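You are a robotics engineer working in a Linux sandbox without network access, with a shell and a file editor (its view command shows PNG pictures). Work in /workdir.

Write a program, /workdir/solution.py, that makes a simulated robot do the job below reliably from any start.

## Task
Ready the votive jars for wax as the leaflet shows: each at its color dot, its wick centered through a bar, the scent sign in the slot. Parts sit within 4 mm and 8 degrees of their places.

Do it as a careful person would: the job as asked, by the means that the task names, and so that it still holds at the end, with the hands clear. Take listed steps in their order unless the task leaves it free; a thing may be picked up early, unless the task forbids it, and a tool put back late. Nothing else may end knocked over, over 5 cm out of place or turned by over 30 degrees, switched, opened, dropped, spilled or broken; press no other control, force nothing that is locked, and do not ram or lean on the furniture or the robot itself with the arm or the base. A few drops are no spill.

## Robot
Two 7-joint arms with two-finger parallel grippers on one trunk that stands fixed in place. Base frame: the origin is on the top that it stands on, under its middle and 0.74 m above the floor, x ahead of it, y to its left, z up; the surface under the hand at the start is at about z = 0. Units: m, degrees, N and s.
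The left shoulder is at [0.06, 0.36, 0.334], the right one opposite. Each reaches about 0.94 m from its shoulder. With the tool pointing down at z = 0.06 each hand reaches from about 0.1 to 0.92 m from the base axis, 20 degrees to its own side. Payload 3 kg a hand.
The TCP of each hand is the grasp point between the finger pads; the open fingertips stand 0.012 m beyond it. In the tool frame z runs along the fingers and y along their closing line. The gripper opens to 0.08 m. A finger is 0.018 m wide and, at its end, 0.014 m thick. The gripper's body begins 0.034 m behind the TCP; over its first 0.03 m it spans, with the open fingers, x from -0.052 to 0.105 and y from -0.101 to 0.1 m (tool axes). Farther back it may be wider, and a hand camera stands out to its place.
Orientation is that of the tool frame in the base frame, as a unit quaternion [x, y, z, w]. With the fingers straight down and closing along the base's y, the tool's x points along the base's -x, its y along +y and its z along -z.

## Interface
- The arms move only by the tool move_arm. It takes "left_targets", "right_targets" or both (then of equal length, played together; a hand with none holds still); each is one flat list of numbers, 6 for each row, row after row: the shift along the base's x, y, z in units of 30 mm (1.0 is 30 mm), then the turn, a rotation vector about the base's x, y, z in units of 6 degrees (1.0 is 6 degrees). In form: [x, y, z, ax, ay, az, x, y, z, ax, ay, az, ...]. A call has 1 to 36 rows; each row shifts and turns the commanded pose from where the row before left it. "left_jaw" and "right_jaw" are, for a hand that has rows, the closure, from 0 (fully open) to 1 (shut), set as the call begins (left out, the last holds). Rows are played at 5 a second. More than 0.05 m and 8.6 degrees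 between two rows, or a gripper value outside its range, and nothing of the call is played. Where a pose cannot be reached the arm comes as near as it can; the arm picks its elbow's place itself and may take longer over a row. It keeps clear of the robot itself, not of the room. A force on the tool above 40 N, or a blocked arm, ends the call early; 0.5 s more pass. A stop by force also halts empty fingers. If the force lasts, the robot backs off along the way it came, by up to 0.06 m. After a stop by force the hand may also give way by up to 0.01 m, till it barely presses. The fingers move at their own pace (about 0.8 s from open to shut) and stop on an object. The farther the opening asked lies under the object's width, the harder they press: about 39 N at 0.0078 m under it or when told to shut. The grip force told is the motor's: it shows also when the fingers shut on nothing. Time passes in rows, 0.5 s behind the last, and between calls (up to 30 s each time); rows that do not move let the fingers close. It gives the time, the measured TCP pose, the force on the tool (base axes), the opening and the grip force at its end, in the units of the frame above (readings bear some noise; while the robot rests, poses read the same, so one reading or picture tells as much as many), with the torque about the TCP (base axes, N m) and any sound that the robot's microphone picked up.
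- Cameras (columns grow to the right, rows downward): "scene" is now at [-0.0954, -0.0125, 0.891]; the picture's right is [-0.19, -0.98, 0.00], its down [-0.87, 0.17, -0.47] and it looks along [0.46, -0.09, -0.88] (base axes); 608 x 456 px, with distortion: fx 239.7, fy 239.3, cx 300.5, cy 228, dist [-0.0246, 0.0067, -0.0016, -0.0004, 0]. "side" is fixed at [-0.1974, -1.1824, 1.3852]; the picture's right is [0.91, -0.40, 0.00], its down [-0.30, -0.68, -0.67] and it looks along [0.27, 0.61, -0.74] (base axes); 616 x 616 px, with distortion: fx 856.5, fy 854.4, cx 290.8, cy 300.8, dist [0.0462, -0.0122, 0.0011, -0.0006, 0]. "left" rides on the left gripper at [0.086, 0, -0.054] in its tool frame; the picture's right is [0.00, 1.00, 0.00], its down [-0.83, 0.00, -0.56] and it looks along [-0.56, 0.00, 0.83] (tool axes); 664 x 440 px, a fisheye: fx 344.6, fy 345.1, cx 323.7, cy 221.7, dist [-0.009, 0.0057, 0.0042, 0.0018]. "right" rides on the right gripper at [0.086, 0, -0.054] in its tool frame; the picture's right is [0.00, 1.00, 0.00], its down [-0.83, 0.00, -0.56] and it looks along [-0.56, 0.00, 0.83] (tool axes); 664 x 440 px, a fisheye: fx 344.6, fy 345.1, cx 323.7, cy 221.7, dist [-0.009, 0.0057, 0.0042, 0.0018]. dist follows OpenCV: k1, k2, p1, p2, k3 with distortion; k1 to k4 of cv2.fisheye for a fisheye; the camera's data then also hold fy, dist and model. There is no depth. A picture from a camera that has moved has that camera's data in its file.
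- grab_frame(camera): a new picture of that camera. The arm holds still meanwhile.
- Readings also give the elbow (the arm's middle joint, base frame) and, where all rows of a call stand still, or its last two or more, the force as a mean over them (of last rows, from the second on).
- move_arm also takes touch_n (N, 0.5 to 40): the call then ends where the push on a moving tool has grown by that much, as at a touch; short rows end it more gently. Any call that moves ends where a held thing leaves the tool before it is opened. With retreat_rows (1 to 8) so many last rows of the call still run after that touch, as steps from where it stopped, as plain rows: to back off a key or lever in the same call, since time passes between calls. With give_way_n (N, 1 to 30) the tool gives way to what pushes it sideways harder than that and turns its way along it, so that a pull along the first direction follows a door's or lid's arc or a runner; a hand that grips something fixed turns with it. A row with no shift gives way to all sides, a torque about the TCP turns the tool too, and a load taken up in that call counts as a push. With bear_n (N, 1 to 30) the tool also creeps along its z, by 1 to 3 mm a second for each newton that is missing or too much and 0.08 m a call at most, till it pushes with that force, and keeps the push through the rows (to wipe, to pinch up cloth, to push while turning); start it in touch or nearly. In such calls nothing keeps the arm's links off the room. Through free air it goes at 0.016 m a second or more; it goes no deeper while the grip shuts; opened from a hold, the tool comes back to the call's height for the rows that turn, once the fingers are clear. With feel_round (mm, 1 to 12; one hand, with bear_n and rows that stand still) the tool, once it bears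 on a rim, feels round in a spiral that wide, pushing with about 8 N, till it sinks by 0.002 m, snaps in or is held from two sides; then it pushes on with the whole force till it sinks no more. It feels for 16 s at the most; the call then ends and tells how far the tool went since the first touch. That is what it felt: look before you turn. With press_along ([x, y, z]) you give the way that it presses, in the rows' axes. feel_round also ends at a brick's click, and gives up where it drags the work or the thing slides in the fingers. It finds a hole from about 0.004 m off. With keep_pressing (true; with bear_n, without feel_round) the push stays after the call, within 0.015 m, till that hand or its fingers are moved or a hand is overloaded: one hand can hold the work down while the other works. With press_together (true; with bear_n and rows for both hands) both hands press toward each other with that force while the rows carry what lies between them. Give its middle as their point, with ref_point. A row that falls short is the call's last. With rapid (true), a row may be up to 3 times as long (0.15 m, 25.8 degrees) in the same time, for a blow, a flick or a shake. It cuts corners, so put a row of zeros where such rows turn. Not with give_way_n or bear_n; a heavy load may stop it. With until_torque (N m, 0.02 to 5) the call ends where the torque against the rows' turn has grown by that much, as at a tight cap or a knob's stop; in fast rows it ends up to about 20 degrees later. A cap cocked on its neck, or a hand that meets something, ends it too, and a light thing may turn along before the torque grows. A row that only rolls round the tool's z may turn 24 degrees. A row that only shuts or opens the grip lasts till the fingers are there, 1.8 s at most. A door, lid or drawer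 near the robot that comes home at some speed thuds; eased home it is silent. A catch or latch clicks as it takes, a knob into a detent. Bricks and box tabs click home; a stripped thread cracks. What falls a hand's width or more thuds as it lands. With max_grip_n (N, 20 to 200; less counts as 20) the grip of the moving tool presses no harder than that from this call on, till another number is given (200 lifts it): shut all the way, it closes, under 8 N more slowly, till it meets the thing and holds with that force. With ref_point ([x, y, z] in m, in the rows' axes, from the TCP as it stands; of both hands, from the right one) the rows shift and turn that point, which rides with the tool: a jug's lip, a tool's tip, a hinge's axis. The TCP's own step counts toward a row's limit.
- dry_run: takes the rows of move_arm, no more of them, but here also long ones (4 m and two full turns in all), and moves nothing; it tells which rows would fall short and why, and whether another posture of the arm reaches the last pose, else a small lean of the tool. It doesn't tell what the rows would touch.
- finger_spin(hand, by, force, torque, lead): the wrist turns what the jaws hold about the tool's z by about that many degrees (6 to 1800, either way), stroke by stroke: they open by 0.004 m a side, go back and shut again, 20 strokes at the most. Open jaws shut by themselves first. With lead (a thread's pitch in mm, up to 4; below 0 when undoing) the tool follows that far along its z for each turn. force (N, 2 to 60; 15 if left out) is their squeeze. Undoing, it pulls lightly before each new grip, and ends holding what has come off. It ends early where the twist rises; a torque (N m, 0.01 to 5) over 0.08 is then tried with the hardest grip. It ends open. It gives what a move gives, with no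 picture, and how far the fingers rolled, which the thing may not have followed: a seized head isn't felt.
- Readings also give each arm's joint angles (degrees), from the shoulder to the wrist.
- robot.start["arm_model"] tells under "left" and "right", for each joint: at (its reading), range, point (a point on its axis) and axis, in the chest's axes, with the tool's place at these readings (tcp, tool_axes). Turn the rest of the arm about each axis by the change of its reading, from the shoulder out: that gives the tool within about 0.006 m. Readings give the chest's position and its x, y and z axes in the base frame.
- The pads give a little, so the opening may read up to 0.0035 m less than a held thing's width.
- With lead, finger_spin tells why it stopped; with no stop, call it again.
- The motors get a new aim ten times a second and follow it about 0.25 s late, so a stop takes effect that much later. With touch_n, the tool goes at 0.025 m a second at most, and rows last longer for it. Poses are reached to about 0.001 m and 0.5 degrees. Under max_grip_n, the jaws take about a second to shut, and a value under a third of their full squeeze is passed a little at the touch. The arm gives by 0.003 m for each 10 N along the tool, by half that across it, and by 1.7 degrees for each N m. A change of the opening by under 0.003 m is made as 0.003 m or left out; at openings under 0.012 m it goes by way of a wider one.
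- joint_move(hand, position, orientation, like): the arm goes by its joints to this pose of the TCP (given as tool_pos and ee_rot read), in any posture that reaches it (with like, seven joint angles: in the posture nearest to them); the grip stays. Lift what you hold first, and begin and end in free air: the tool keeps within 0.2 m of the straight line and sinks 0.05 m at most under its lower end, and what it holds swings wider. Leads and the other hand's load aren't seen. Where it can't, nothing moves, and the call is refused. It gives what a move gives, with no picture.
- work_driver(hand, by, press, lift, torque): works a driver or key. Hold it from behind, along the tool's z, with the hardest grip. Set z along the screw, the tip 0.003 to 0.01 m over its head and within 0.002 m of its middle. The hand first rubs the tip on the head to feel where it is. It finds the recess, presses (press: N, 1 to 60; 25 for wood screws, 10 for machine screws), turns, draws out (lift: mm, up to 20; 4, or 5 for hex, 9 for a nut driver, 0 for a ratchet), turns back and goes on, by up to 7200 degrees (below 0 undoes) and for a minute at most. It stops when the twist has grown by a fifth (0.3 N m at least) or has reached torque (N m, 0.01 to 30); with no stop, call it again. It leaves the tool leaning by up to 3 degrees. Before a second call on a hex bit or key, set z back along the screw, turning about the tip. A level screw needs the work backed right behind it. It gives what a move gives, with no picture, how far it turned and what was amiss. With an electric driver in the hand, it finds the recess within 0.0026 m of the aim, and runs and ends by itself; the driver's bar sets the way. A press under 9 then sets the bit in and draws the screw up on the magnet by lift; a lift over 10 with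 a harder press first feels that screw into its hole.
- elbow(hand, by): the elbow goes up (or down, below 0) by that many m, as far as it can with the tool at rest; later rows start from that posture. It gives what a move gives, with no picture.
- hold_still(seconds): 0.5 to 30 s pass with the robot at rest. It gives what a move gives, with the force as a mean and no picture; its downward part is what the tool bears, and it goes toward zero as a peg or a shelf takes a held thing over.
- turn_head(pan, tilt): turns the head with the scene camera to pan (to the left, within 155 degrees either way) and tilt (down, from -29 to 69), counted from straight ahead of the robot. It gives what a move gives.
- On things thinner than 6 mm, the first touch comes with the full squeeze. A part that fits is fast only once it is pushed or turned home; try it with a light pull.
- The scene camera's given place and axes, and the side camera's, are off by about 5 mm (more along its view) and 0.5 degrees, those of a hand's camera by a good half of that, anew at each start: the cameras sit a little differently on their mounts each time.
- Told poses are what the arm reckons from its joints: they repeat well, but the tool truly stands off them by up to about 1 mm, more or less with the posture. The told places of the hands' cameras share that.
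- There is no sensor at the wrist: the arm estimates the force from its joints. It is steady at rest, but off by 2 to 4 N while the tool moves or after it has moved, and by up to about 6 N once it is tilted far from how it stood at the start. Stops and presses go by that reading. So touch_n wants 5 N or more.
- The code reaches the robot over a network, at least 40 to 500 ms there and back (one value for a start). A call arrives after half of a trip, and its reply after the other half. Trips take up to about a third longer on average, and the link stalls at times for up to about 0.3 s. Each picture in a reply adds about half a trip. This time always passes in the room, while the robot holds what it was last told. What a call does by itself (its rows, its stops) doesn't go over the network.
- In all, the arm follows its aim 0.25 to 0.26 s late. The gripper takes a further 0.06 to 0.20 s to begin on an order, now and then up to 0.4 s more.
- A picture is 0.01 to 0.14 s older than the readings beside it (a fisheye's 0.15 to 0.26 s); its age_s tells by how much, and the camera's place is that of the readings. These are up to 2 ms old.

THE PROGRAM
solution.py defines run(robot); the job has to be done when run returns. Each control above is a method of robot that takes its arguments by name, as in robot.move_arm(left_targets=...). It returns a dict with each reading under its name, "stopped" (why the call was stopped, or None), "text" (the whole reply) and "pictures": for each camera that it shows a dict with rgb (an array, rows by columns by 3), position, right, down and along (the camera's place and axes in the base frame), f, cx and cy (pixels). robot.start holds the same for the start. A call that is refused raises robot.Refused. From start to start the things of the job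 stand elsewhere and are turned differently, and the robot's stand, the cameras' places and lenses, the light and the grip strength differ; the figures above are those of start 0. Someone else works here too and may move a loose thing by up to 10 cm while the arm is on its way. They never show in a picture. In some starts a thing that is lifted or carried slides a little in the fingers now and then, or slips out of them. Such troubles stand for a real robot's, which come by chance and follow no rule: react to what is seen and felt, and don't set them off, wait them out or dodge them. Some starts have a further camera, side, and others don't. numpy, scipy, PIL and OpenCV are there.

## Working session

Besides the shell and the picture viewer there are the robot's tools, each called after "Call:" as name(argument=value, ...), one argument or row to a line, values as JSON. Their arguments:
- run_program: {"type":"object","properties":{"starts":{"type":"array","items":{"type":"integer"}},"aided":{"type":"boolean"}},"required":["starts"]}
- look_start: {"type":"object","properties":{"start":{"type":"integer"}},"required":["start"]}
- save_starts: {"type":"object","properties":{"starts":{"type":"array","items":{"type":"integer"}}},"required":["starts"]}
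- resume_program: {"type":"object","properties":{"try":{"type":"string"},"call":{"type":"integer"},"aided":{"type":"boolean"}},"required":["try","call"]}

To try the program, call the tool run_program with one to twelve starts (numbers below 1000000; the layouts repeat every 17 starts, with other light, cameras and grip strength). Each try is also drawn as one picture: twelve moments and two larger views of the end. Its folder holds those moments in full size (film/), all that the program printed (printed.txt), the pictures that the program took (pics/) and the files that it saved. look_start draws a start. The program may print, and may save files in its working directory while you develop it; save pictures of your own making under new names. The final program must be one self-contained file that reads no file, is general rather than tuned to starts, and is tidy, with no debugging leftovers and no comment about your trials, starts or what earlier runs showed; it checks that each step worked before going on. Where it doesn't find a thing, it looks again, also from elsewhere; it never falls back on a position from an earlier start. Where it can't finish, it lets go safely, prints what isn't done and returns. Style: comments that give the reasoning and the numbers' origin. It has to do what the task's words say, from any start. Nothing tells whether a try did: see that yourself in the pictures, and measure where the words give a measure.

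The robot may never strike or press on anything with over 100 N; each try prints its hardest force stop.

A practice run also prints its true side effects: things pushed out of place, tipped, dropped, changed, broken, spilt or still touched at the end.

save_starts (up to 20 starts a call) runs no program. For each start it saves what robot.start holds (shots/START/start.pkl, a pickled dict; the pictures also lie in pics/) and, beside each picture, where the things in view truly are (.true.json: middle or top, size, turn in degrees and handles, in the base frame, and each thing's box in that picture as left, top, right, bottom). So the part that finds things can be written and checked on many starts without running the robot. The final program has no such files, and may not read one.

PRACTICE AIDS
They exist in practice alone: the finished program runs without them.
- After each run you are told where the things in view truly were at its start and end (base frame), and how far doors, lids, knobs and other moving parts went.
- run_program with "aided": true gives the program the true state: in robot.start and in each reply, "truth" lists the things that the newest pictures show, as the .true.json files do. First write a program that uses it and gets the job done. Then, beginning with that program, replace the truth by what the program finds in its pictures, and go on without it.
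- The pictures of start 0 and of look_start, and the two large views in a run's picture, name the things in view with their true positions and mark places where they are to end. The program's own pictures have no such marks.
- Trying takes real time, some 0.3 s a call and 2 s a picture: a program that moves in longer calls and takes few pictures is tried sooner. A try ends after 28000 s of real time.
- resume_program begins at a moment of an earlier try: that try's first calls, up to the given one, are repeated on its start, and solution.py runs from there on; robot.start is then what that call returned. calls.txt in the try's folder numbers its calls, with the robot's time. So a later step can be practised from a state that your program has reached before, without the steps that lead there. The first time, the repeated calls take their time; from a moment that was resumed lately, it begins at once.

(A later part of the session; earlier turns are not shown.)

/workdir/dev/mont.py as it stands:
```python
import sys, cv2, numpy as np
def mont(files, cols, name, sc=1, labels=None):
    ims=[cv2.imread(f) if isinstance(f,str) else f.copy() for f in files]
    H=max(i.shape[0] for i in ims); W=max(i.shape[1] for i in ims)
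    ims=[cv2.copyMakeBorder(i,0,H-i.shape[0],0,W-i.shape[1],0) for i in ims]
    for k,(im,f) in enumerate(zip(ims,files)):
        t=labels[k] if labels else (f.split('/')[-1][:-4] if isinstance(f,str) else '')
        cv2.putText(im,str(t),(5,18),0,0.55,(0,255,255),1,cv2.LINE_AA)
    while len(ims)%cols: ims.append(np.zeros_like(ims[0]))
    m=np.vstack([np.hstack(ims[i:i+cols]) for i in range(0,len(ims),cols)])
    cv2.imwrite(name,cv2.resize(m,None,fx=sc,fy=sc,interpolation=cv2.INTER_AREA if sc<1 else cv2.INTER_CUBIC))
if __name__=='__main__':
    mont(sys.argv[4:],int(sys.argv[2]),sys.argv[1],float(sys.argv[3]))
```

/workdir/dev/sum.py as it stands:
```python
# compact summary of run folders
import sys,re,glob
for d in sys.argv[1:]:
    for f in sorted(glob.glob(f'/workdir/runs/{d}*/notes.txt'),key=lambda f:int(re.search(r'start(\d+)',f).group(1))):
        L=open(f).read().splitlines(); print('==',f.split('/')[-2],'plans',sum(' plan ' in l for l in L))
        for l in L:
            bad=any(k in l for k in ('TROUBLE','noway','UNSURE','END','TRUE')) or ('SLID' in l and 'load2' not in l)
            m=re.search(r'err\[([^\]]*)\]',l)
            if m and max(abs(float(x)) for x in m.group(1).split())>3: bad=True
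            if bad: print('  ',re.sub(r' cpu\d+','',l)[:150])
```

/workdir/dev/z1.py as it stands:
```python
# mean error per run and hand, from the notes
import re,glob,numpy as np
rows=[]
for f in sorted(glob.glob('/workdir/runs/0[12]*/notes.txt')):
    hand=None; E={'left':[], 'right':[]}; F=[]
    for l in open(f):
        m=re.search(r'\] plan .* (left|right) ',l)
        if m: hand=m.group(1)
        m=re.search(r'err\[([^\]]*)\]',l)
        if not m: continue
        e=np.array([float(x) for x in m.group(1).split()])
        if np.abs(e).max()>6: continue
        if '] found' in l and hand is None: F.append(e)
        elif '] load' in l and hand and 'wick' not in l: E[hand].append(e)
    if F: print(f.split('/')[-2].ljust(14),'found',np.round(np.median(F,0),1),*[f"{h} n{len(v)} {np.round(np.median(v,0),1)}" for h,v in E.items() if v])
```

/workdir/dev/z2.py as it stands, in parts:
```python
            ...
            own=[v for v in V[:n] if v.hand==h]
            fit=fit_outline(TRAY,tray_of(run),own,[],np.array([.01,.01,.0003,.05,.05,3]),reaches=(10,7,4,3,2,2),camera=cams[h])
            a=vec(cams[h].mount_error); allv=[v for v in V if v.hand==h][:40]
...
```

```bash
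cd /workdir; python3 dev/sum.py 031; python3 dev/z1.py >/dev/null; grep -c rehang runs/031*/notes.txt
```

```text
== 031_start57 plans 11
   [215 p45 366s] refit bar err[30. 8.1 -0. ] y-1.6 t0/0 s0.12c-0.09n58 GONE
   [232 p49 393s] refit bar err[30. 8.1 -0. ] y-1.6 t0/0 s0.21c-0.03n269 GONE
   [344 p72 572s] END []
== 031_start58 plans 15
   [83 p17 151s] TROUBLE the left hand ended 102 mm and 1 degrees off its goal (stopped in row 4 (left hand): the held thing left the tool; the commanded
   [101 p21 179s] refit amber jar err[-59.3 -75.7 4. ] t0/90 s0.17c-0.04n474 GONE
   [220 p45 405s] load amber jar err[-1.3 0.1 0.9] t179/180 s0.85c0.48n33 SLID [-2. 0.1 0.7 -0. -0.6 0. ] 0.0536
   [224 p46 414s] TRUE slide amber [ 0.3 -1. -1.8] tilt 91 at [0.16 0.158 0.037]
   [375 p77 683s] TRUE slide wick bar [ 1.1 0.2 -4.7] tilt 8 at [0.349 0.179 0.115]
   [375 p77 683s] load bar err[ 1. -0.2 1.3] y-0.4 t8/8 s0.91c0.97n46 SLID [ 0.6 -0. 1.4 0. -7.7 0. ] 0.0174
   [399 p82 724s] load bar err[ 1.3 -0.9 0.8] y0.1 t0/0 s0.89c0.96n46 SLID [-1.8 0.1 -1. -0. 0.3 0.2] 0.0174
   [403 p83 733s] TRUE slide wick bar [ 0.5 -0.3 -1.9] tilt 3 at [0.349 0.08 0.118]
   [476 p97 851s] END []
== 031_start59 plans 11
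   [243 p50 397s] refit wick err[ 0.2 -0.6 0. ] t0/0 s0.70c-0.25n20 UNSURE
   [380 p77 594s] END []
== 031_start60 plans 21
   [121 p24 198s] noway the right arm would fall short of the blue jar
   [121 p24 198s] noway the right hand has no free way
   [230 p47 378s] load bar err[-1.7 -0.5 1.6] y-0.0 t1/0 s0.96c0.98n48 SLID [ 2.3 -0.6 -0.5 -0. 0.5 0. ] 0.017
   [234 p48 385s] TRUE slide wick bar [ 1.1 -1.5 0.6] tilt 1 at [0.35 0.082 0.12 ]
   [256 p52 418s] TROUBLE the left hand ended 157 mm and 26 degrees off its goal (stopped in row 3 (left hand): the held thing left the tool; the command
   [275 p56 442s] refit bar err[ 7.9 49. -0. ] y14.4 t0/0 s0.00c0.00n268 GONE
   [410 p76 633s] TRUE slide scent sign [ 0.5 -0.9 -1.7] tilt 2 at [ 0.413 -0.021 0.061]
   [634 p121 974s] END []
== 031_start61 plans 12
   [158 p33 284s] TROUBLE the left hand ended 76 mm and 0 degrees off its goal (stopped in row 11 (left hand): the held thing left the tool; the commande
   [176 p37 314s] refit wick err[ 4.2 32.6 -0. ] t0/0 s0.27c-0.09n111 GONE
   [236 p50 436s] TROUBLE the left hand ended 258 mm and 1 degrees off its goal (stopped in row 5 (left hand): the held thing left the tool; the commande
   [254 p54 464s] refit wick err[30. 31.1 -0. ] t1/0 s0.07c0.00n162 GONE
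   [293 p63 537s] TRUE slide wick bar [ 0.2 -0.1 -2.6] tilt 4 at [0.348 0.279 0.118]
   [293 p63 537s] load bar err[1.5 0.1 0.8] y0.1 t4/4 s1.00c0.98n46 SLID [ 0.5 -0. 0.6 -0. -3.9 0.1] 0.0174
   [317 p68 576s] load bar err[1.6 0.3 0.9] y-0.2 t1/0 s1.00c0.97n46 SLID [-2.1 -0.1 -0.6 -0. 0.7 0. ] 0.0171
   [340 p73 619s] load bar err[ 0.8 -0.2 0.8] y0.2 t10/11 s1.00c0.96n52 SLID [-2.2 -0.2 -0.3 0.1 0.4 -0.5] 0.0171
   [344 p74 627s] TRUE slide wick bar [ 1. -0.6 -2.4] tilt 2 at [0.347 0.08 0.118]
   [399 p83 720s] END []
== 031_start62 plans 14
   [251 p52 382s] load bar err[0.3 0.1 0.1] y0.2 t2/2 s1.00c0.99n46 SLID [-4.2 0. 5.6 -0. -2.3 0.1] 0.0165
   [253 p52 385s] TROUBLE the right hand ended 363 mm and 20 degrees off its goal (stopped in row 5 (right hand): the held thing left the tool; the comma
   [302 p61 459s] noway the left arm would fall short
   [303 p61 459s] noway the left arm would fall short
   [341 p69 519s] load bar err[-2.7 -3.1 -0.5] y-0.6 t95/90 s1.00c0.95n16 SLID [-1.7 0.1 0.7 -0. 5.3 0. ] 0.0174
   [400 p79 596s] END []
== 031_start63 plans 11
   [164 p34 245s] TROUBLE the left hand ended 317 mm and 38 degrees off its goal (stopped in row 4 (left hand): the held thing left the tool; the command
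   [182 p38 268s] refit wick err[32.7 42.9 -0. ] t1/0 s0.09c0.00n193 GONE
   [346 p71 515s] END []
== 031_start64 plans 10
   [109 p23 170s] load blue jar err[-0.2 1. 0.2] t0/0 s0.92c0.70n90 SLID [-1.1 1.6 2. -0.1 0.1 -0. ] 0.0541
   [203 p43 315s] load wick err[ 1.1 1.4 -1.9] t1/0 s0.91c0.85n47 SLID [-0.6 1.5 1.9 0.2 -0.1 0. ] 0.003
   [229 p48 357s] load bar err[0.5 0.8 0.4] y-0.3 t0/0 s0.92c0.94n51 SLID [-1.7 1.5 -0.6 -0. 0.4 -0.2] 0.017
   [278 p58 436s] load bar err[-0.2 1. 3.1] y0.0 t0/0 s0.93c0.96n45 SLID [ 0.2 1. -2.6 -0. 0.5 -0. ] 0.017
   [306 p63 483s] load sign err[0.2 0.7 0.3] y0.2 t0/1 s0.95c0.89n43 SLID [-2.1 1.6 -0.2 -0. 0.4 -0. ] 0.004
   [345 p68 533s] END []
runs/031_start57/notes.txt:0
runs/031_start58/notes.txt:0
runs/031_start59/notes.txt:0
runs/031_start60/notes.txt:0
runs/031_start61/notes.txt:0
runs/031_start62/notes.txt:0
runs/031_start63/notes.txt:0
runs/031_start64/notes.txt:0
```

```bash
cd /workdir; grep " plan \|TROUBLE\|GONE\|found\|later\|UNSURE\| lean" runs/031_start60/notes.txt | sed -n '12,60p' | sed 's/ cpu[0-9]*//' | cut -c1-150; echo; awk '/^\[2[0-9][0-9]|^\[34/' runs/031_start64/notes.txt | grep "bar\|down\|tray\|held" | sed 's/ cpu[0-9]*//' | cut -c1-140 | sed -n '8,60p'
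```

```text
[68 p14 90s] later sign [ 0.5295 -0.2479 0.038 ] 3.43
[68 p14 90s] plan amber jar 0.28 left [ 0.2013 0.073 0.05 -60.056 30.146 0.1447] -> [0.3473 0.0798 0.01 ]
[93 p19 154s] plan green jar 0.29 left [ 0.3461 0.2112 0.05 -60.0169 29.989 0.069 ] -> [ 0.3474 -0.0202 0.01 ]
[116 p24 186s] plan blue jar 1.11 right [ 0.0564 0.1937 0.05 149.9018 -29.9989 -0.2171] -> [ 0.3474 -0.1202 0.01 ]
[121 p24 198s] plan blue jar 1.14 right [ 0.0564 0.1937 0.05 -30.0982 29.9989 0.2171] -> [ 0.3474 -0.1202 0.01 ]
[121 p24 198s] plan blue jar 2.15 left [ 0.0564 0.1937 0.05 -60.1516 44.9049 0.2292] -> [ 0.3474 -0.1202 0.01 ]
[146 p29 241s] plan wick 0.18 left [ 0.3694 -0.2278 0.081 -60.0171 0.2376 -0.2083] -> [ 0.3474 -0.1202 0.018 ]
[171 p34 283s] plan wick 0.2 left [ 0.2994 -0.2422 0.081 -75.0402 14.7054 0.1021] -> [0.3473 0.0798 0.018 ]
[195 p39 323s] plan wick 0.45 left [ 0.229 -0.2741 0.081 -135.0079 -30.0802 0.0113] -> [ 0.3474 -0.0202 0.018 ]
[218 p44 362s] plan bar 0.87 left [ 0.2375 -0.1657 0.0182 -109.7688 15.0463 0.0065] -> [0.3473 0.0798 0.068 ]
[242 p49 399s] plan bar 1.06 left [ 0.2913 -0.3205 0.0184 -36.1848 -0.1375 -0.0956] -> [ 0.3474 -0.1202 0.068 ]
[256 p52 418s] TROUBLE the left hand ended 157 mm and 26 degrees off its goal (stopped in row 3 (left hand): the held thing left the tool; the command
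[275 p56 442s] refit bar err[ 7.9 49. -0. ] y14.4 t0/0 s0.00c0.00n268 GONE
[275 p56 442s] found bar err[-2.5 -0.2 -0. ] y0.0 t0/0 s0.97c0.86n266
[275 p56 442s] plan bar 0.96 left [ 0.3244 -0.3262 0.0185 -39.9683 -0.2334 -0.0248] -> [ 0.3474 -0.1202 0.068 ]
[298 p61 480s] plan bar 1.41 right [ 0.4605 -0.4203 0.0182 14.105 14.9945 0.0855] -> [ 0.3474 -0.0202 0.068 ]
[325 p66 523s] plan bar 1.0 right [ 0.3893 -0.0212 0.0866 0.2671 15.0037 -0.01 ] -> [ 0.3474 -0.0202 0.068 ]
[349 p71 555s] plan sign 3.18 right [ 0.5429 -0.2766 0.0714 115.1877 -30.1383 0.1198] -> [ 0.4057 -0.0201 0.01 ]
[368 p75 581s] lean 4 0.2736859197914986 0.00565098429725548
[410 p76 633s] lean 4 0.2778269708424318 0.005184331394692453
[444 p80 684s] plan bar 1.01 right [ 0.3787 0.0803 0.0864 -0.1798 15.0044 -0.0037] -> [0.3473 0.0798 0.068 ]
[480 p88 736s] plan bar 1.66 right [ 0.3786 0.0785 0.0865 0.191 15.0089 -0.0141] -> [0.24 0.2514 0. ]
[503 p93 772s] plan wick 0.4 right [ 0.3492 0.0771 0.0992 60.0163 15.0222 -0.0101] -> [0.16 0.1114 0. ]
[526 p98 825s] plan amber jar 0.07 right [ 0.3498 0.0778 0.0603 60.0271 15.0021 0.0167] -> [0.3473 0.0798 0.01 ]
[549 p103 854s] plan wick 0.2 right [ 0.1575 0.1112 0.081 75.0018 14.9787 -0.0069] -> [0.3473 0.0798 0.018 ]
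[573 p108 892s] plan bar 0.87 right [ 0.2591 0.2732 0.0182 45.1658 14.9856 -0.0028] -> [0.3473 0.0798 0.068 ]
[598 p113 927s] plan bar 0.97 right [ 0.3789 0.0791 0.0864 0.1208 14.9944 -0.007 ] -> [0.3473 0.0798 0.068 ]

[215 p45 338s] plan bar 0.89 left [ 0.3747 -0.2206 0.0182 -123.3356 15.0134 0.071 ] -> [0.3493 0.0313 0.068 ]
[220 p46 346s] refit bar err[ 0.5 0.9 -0. ] y-0.2 t0/0 s1.00c0.96n58 
[220 p46 346s] refit bar err[ 0.6 1.2 -0. ] y0.6 t0/0 s0.95c0.58n59 
[220 p46 346s] refit bar err[-0.1 0.9 -0. ] y-0.1 t0/0 s0.98c0.56n47 
[224 p47 351s] refit bar err[ 0.8 0.7 -0. ] y-0.2 t0/0 s1.00c0.92n58 
[226 p47 355s] held [ 1.9 0. 0.3 -0. 0.1 0. ] 0.017
[229 p48 357s] held? s0.73c0.92n52 1.51 s0.92c0.94n51 2.22
[229 p48 357s] load bar err[0.5 0.8 0.4] y-0.3 t0/0 s0.92c0.94n51 SLID [-1.7 1.5 -0.6 -0. 0.4 -0.2] 0.017
[233 p49 365s] load bar err[0.1 1.3 1.1] y0.0 t0/1 s0.86c0.90n51 [-0.1 0. 0.1 -0. -0.1 0. ] 0.017
[233 p49 365s] tray s0.99c1.00n139 [-0. 0.1 0.1]
[234 p49 366s] down [-0.2 0.1 60.8] None [0.3, -2.7, 1.2]
[235 p49 368s] down [ 0.2 -0. 59.9] None [0.5, -2.1, 1.1]
[236 p49 372s] down [ 0.1 -0.2 19.9] None [-1.4, -0.9, 7.3]
[237 p49 374s] down [ 0.6 -0.2 19.7] stopped in row 4 (le [-0.5, -2.0, 1.1]
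[241 p50 379s] refit bar err[-0.2 1.7 0.1] y-0.0 t0/0 s1.00c0.98n53 
[241 p50 379s] plan bar 0.99 left [ 0.3867 -0.3057 0.0182 -17.1143 -15.0185 0.0978] -> [ 0.3493 -0.0687 0.068 ]
[246 p51 384s] refit bar err[-0.7 1. -0. ] y-0.2 t0/0 s0.98c0.83n66 
[246 p51 384s] refit bar err[ 0.3 1.2 -0. ] y0.8 t0/0 s0.91c0.85n22 
[249 p52 388s] refit bar err[-0.5 1.6 -0. ] y-0.2 t0/0 s0.97c0.69n39 
[250 p52 391s] held [ 0.7 0. 0.1 -0. 0. 0. ] 0.017
[253 p53 394s] load bar err[-0.7 2.2 -0.2] y-0.3 t0/0 s0.94c0.55n35 [-0.3 1.6 -0.3 -0.1 -0.1 0.1] 0.017
[257 p54 401s] load bar err[1.7 1.3 0.7] y0.2 t0/0 s0.91c0.66n35 [-0.1 0. 0. -0. 0. -0.1] 0.017
[257 p54 401s] tray s1.00c0.92n80 [ 0.2 -0.1 0.1]
[258 p54 404s] down [-1.1 -2.9 62.1] None [0.4, -0.4, 1.3]
[259 p54 405s] down [-0.5 0.1 59. ] None [-0.6, -1.5, 1.1]
[260 p54 410s] down [-0.7 0.1 20.6] stopped in row 21 (l [0.9, -1.2, 2.1]
[264 p55 415s] refit bar err[0.5 0.7 0.1] y0.1 t0/0 s1.00c0.88n62 
[264 p55 415s] plan bar 1.3 right [ 0.478 -0.3973 0.0182 -13.2077 14.902 -0.0348] -> [0.3492 0.1313 0.068 ]
[271 p56 426s] refit bar err[ 0. 0.9 -0. ] y0.2 t0/0 s0.97c1.00n58 
[274 p57 431s] refit bar err[ 0. 1. -0.] y0.2 t0/0 s0.90c1.00n58 
[275 p57 434s] held [ 0.4 0. 0.3 0. -0. 0. ] 0.017
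[278 p58 436s] held? s0.78c0.97n46 1.67 s0.93c0.96n45 2.23
[278 p58 436s] load bar err[-0.2 1. 3.1] y0.0 t0/0 s0.93c0.96n45 SLID [ 0.2 1. -2.6 -0. 0.5 -0. ] 0.017
[282 p59 444s] load bar err[-0.4 0.7 2.7] y0.2 t0/0 s0.89c0.95n47 [ 0.1 0. 0. -0. 0. 0. ] 0.017
[282 p59 444s] tray s1.00c1.00n147 [-0.5 -0.7 1.5]
[283 p59 446s] down [ 0.6 0.2 62.5] None [0.6, -2.0, 2.4]
[284 p59 447s] down [-0.3 0.3 58.8] None [0.1, -1.5, 1.9]
[285 p59 452s] down [ 0.2 0.9 21.1] None [-2.4, -1.7, 6.4]
[290 p60 458s] refit bar err[0.2 1. 1.5] y-0.6 t0/0 s0.93c0.96n55 
[345 p68 533s] refit bar err[-0.3 1.4 0.1] y0.0 t0/0 s0.97c0.86n149 
[345 p68 533s] refit bar err[0.3 1.3 1.5] y-0.4 t0/0 s0.92c0.96n162 
[345 p68 533s] refit bar err[0.1 0.5 0.1] y0.4 t0/0 s0.98c0.67n126 
```

```bash
cd /workdir/dev; sed -i 's/np.array(\[.01,.01,.0003,.05,.05,3\])/np.array([.01,.01,1e-5,.05,.05,3])/' z2.py; python3 z2.py 031_start{57,58,59,60,61,62,63,64} | sed 's/031_start//'; python3 - <<'E'
from off import *
ims=[]
for run,i in (('031_start60',4),('031_start60',12),('031_start64',12),('031_start58',5)):
    L=pickle.load(open(f'/workdir/runs/{run}/log.pkl','rb')); p=L[i][2]; print(L[i][1],L[i][3][L[i][1]+'_opening'],p['cx'],p['cy'])
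    ims.append(cv2.resize(p['rgb'][290:440,214:434],None,fx=3,fy=3,interpolation=cv2.INTER_CUBIC))
cv2.imwrite('/workdir/v/m.png',np.vstack([np.hstack(ims[:2]),np.hstack(ims[2:])])[:,:,::-1])
E
```

```text
57 l 7 40 cal [ 0.03 -0.75  0.64 -0.09  0.14  0.19] diff [-0.78  0.73 -0.38  0.07  0.03  0.02] bias 0.02 tray [349.08  79.25   0.  ]
57 r 8 21 cal [-0.35  0.53  7.21 -0.31  0.15 -0.06] diff [ 0.54 -0.01 -0.55 -0.06 -0.08 -0.07] bias -0.0 tray [349.5   80.32   0.  ]
58 l 7 40 cal [ 1.56 -0.27  0.99 -0.22 -0.09 -0.1 ] diff [ 0.38  0.74 -0.37  0.09 -0.07  0.06] bias -0.12 tray [349.93  79.62   0.  ]
58 r 8 40 cal [-0.61 -2.11  4.6   0.13  0.27 -0.03] diff [ 0.48  0.65 -0.11 -0.09  0.08  0.11] bias -0.07 tray [349.09  80.99   0.01]
59 l 8 37 cal [-1.68  0.9  -3.35 -0.26  0.2  -0.09] diff [ 0.6   1.02 -0.45  0.18  0.04 -0.08] bias -0.02 tray [350.13  80.43   0.  ]
59 r 8 40 cal [ 1.89 -2.8  -0.83 -0.09 -0.37  0.17] diff [ 0.94 -0.22 -0.59 -0.19 -0.1  -0.  ] bias -0.01 tray [348.92  80.5    0.  ]
60 l 7 40 cal [-0.93  1.44 -2.81  0.18  0.17 -0.06] diff [-1.11 -0.17 -0.43  0.02 -0.16  0.07] bias -0.02 tray [347.38 -20.15   0.  ]
60 r 8 40 cal [-0.13  0.4  10.16 -0.56  0.21 -0.1 ] diff [-0.62  0.22 -0.43  0.02  0.08  0.16] bias -0.01 tray [349.18 -20.84   0.  ]
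61 l 8 40 cal [-1.16  0.28 -3.64  0.27  0.16  0.18] diff [ 0.16  1.16 -0.66  0.17  0.13 -0.08] bias -0.05 tray [349.93 179.55   0.01]
61 r 8 16 cal [ 0.9  -1.28  1.48 -0.07 -0.23  0.2 ] diff [-0.03  0.58  0.19 -0.03  0.02  0.03] bias 0.02 tray [349.72 180.11   0.  ]
62 l 7 38 cal [ 0.25  0.14 -3.55 -0.16  0.14  0.07] diff [-0.13  0.06 -0.47 -0.02  0.   -0.02] bias -0.05 tray [299.41 -70.71   0.  ]
62 r 8 40 cal [ 0.68  0.72  2.47 -0.22  0.05 -0.03] diff [-0.14  0.63 -0.14  0.08  0.04 -0.11] bias 0.01 tray [300.13 -69.87   0.  ]
63 l 6 40 cal [ 0.51 -1.74 -1.55 -0.25 -0.19 -0.33] diff [-0.11  1.31 -0.71  0.11  0.12 -0.09] bias 0.08 tray [350.3  280.48   0.  ]
63 r 6 19 cal [ 1.4  -0.45 -4.5  -0.12  0.09  0.21] diff [ 0.07  0.85 -0.52  0.12 -0.03  0.15] bias -0.02 tray [349.48 280.52   0.  ]
64 l 8 40 cal [ 1.94  1.07  3.08 -0.36 -0.15  0.03] diff [ 0.88 -0.11 -0.37  0.07  0.   -0.17] bias -0.06 tray [349.28  31.27   0.  ]
64 r 8 13 cal [ 0.03 -0.25  4.41  0.03 -0.31  0.01] diff [ 1.09 -0.5  -0.4  -0.13 -0.07 -0.03] bias -0.06 tray [349.    30.74   0.01]
right 0.0 323.7 221.7
left 0.0 323.7 221.7
left 0.0 323.7 221.7
right 0.0 323.7 221.7
```

View /workdir/v/m.png

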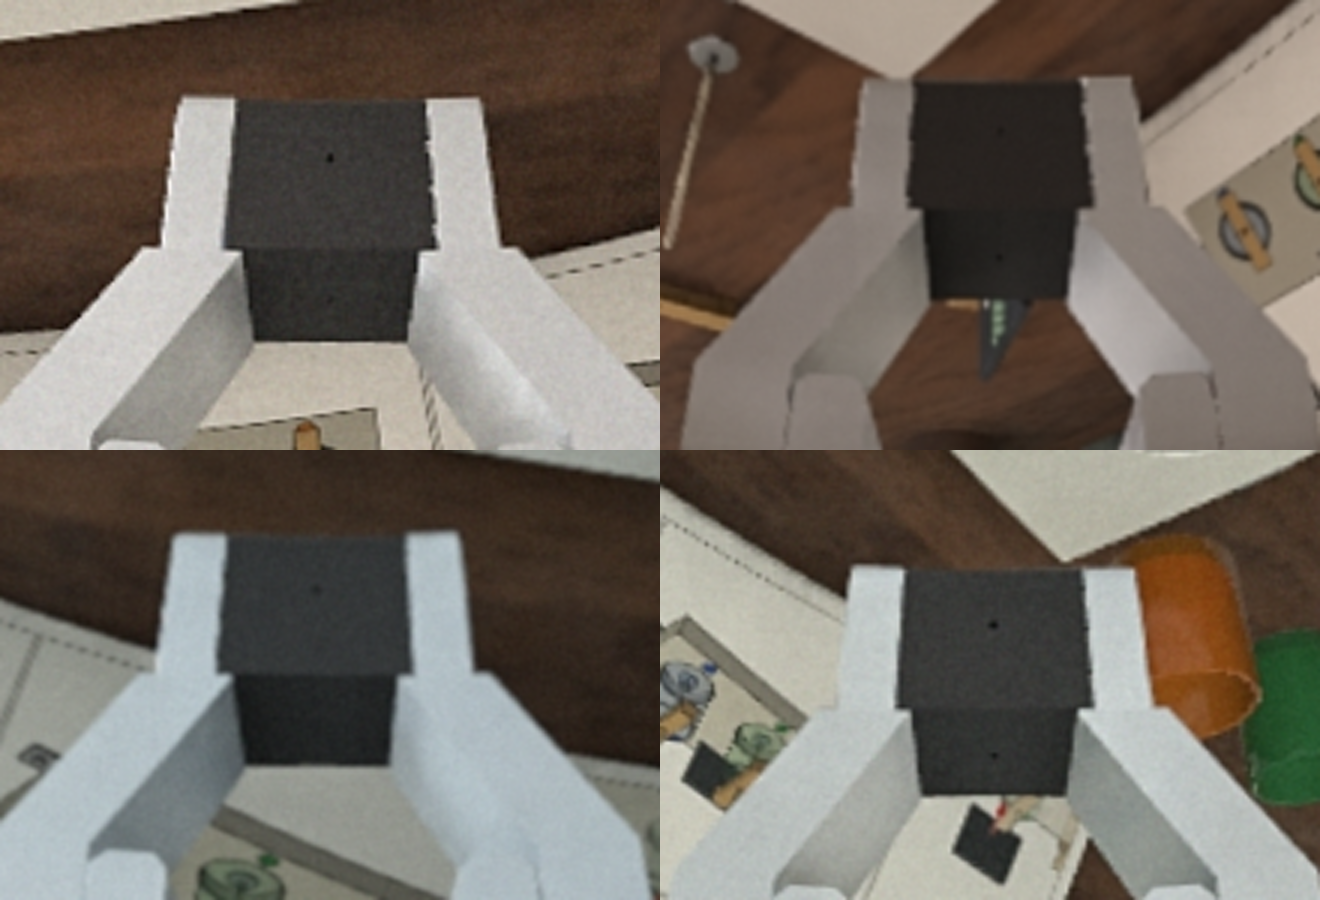

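```bash
cd /workdir; ls; ls src dev; wc -l src/*.py; cat dev/final.py
```

```text
dev
pics
runs
shots
solution.py
src
src_v1
src_v2
src_v3
src_v4
src_v5
src_v6
src_v7
start0
v
dev:
b1.py
b2.py
b3.py
b4.py
build.sh
c1.py
e1.py
e10.py
e2.py
e3.py
e4.py
e5.py
e6.py
e7.py
e8.py
e9.py
ed.py
final.py
g0.py
g1.py
g2.py
g3.py
g4.py
h1.py
h2.pkl
h2.py
h3.py
h4.py
lint.py
logm.py
logm2.py
m1.py
mont.py
off.py
p1.py
p2.py
p3.py
p4.py
p5.py
p6.py
p7.py
q1.py
q2.py
q3.py
s1.py
s2.py
s3.py
s4.py
s5.py
s6.py
spy.py
sum.py
t1.py
t2.py
t3.py
t4.py
t5.py
t6.py
t7.py
t8.py
vis0.py
w1.py
w2.py
xlib.py
z1.py
z2.pkl
z2.py
z3.py

src:
10_geometry.py
20_robot_shape.py
30_shapes.py
40_vision.py
50_arm.py
60_bench.py
70_handling.py
80_job.py
   192 src/10_geometry.py
   150 src/20_robot_shape.py
   249 src/30_shapes.py
   551 src/40_vision.py
   283 src/50_arm.py
   348 src/60_bench.py
   406 src/70_handling.py
   263 src/80_job.py
  2442 total
import glob,re
s=''.join(open(f).read() for f in sorted(glob.glob('/workdir/src/*.py')))
L=[l for l in s.split('\n') if not re.match(r'\s*(if .*: )?note\(',l)]
s='\n'.join(L).replace('except NoWay as e:','except NoWay:')
assert 'note(' not in s
open('/workdir/solution.py','w').write(s); compile(s,'solution.py','exec')
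print(len(L),'lines; long:',[i+1 for i,l in enumerate(s.split('\n')) if len(l)>100])
```

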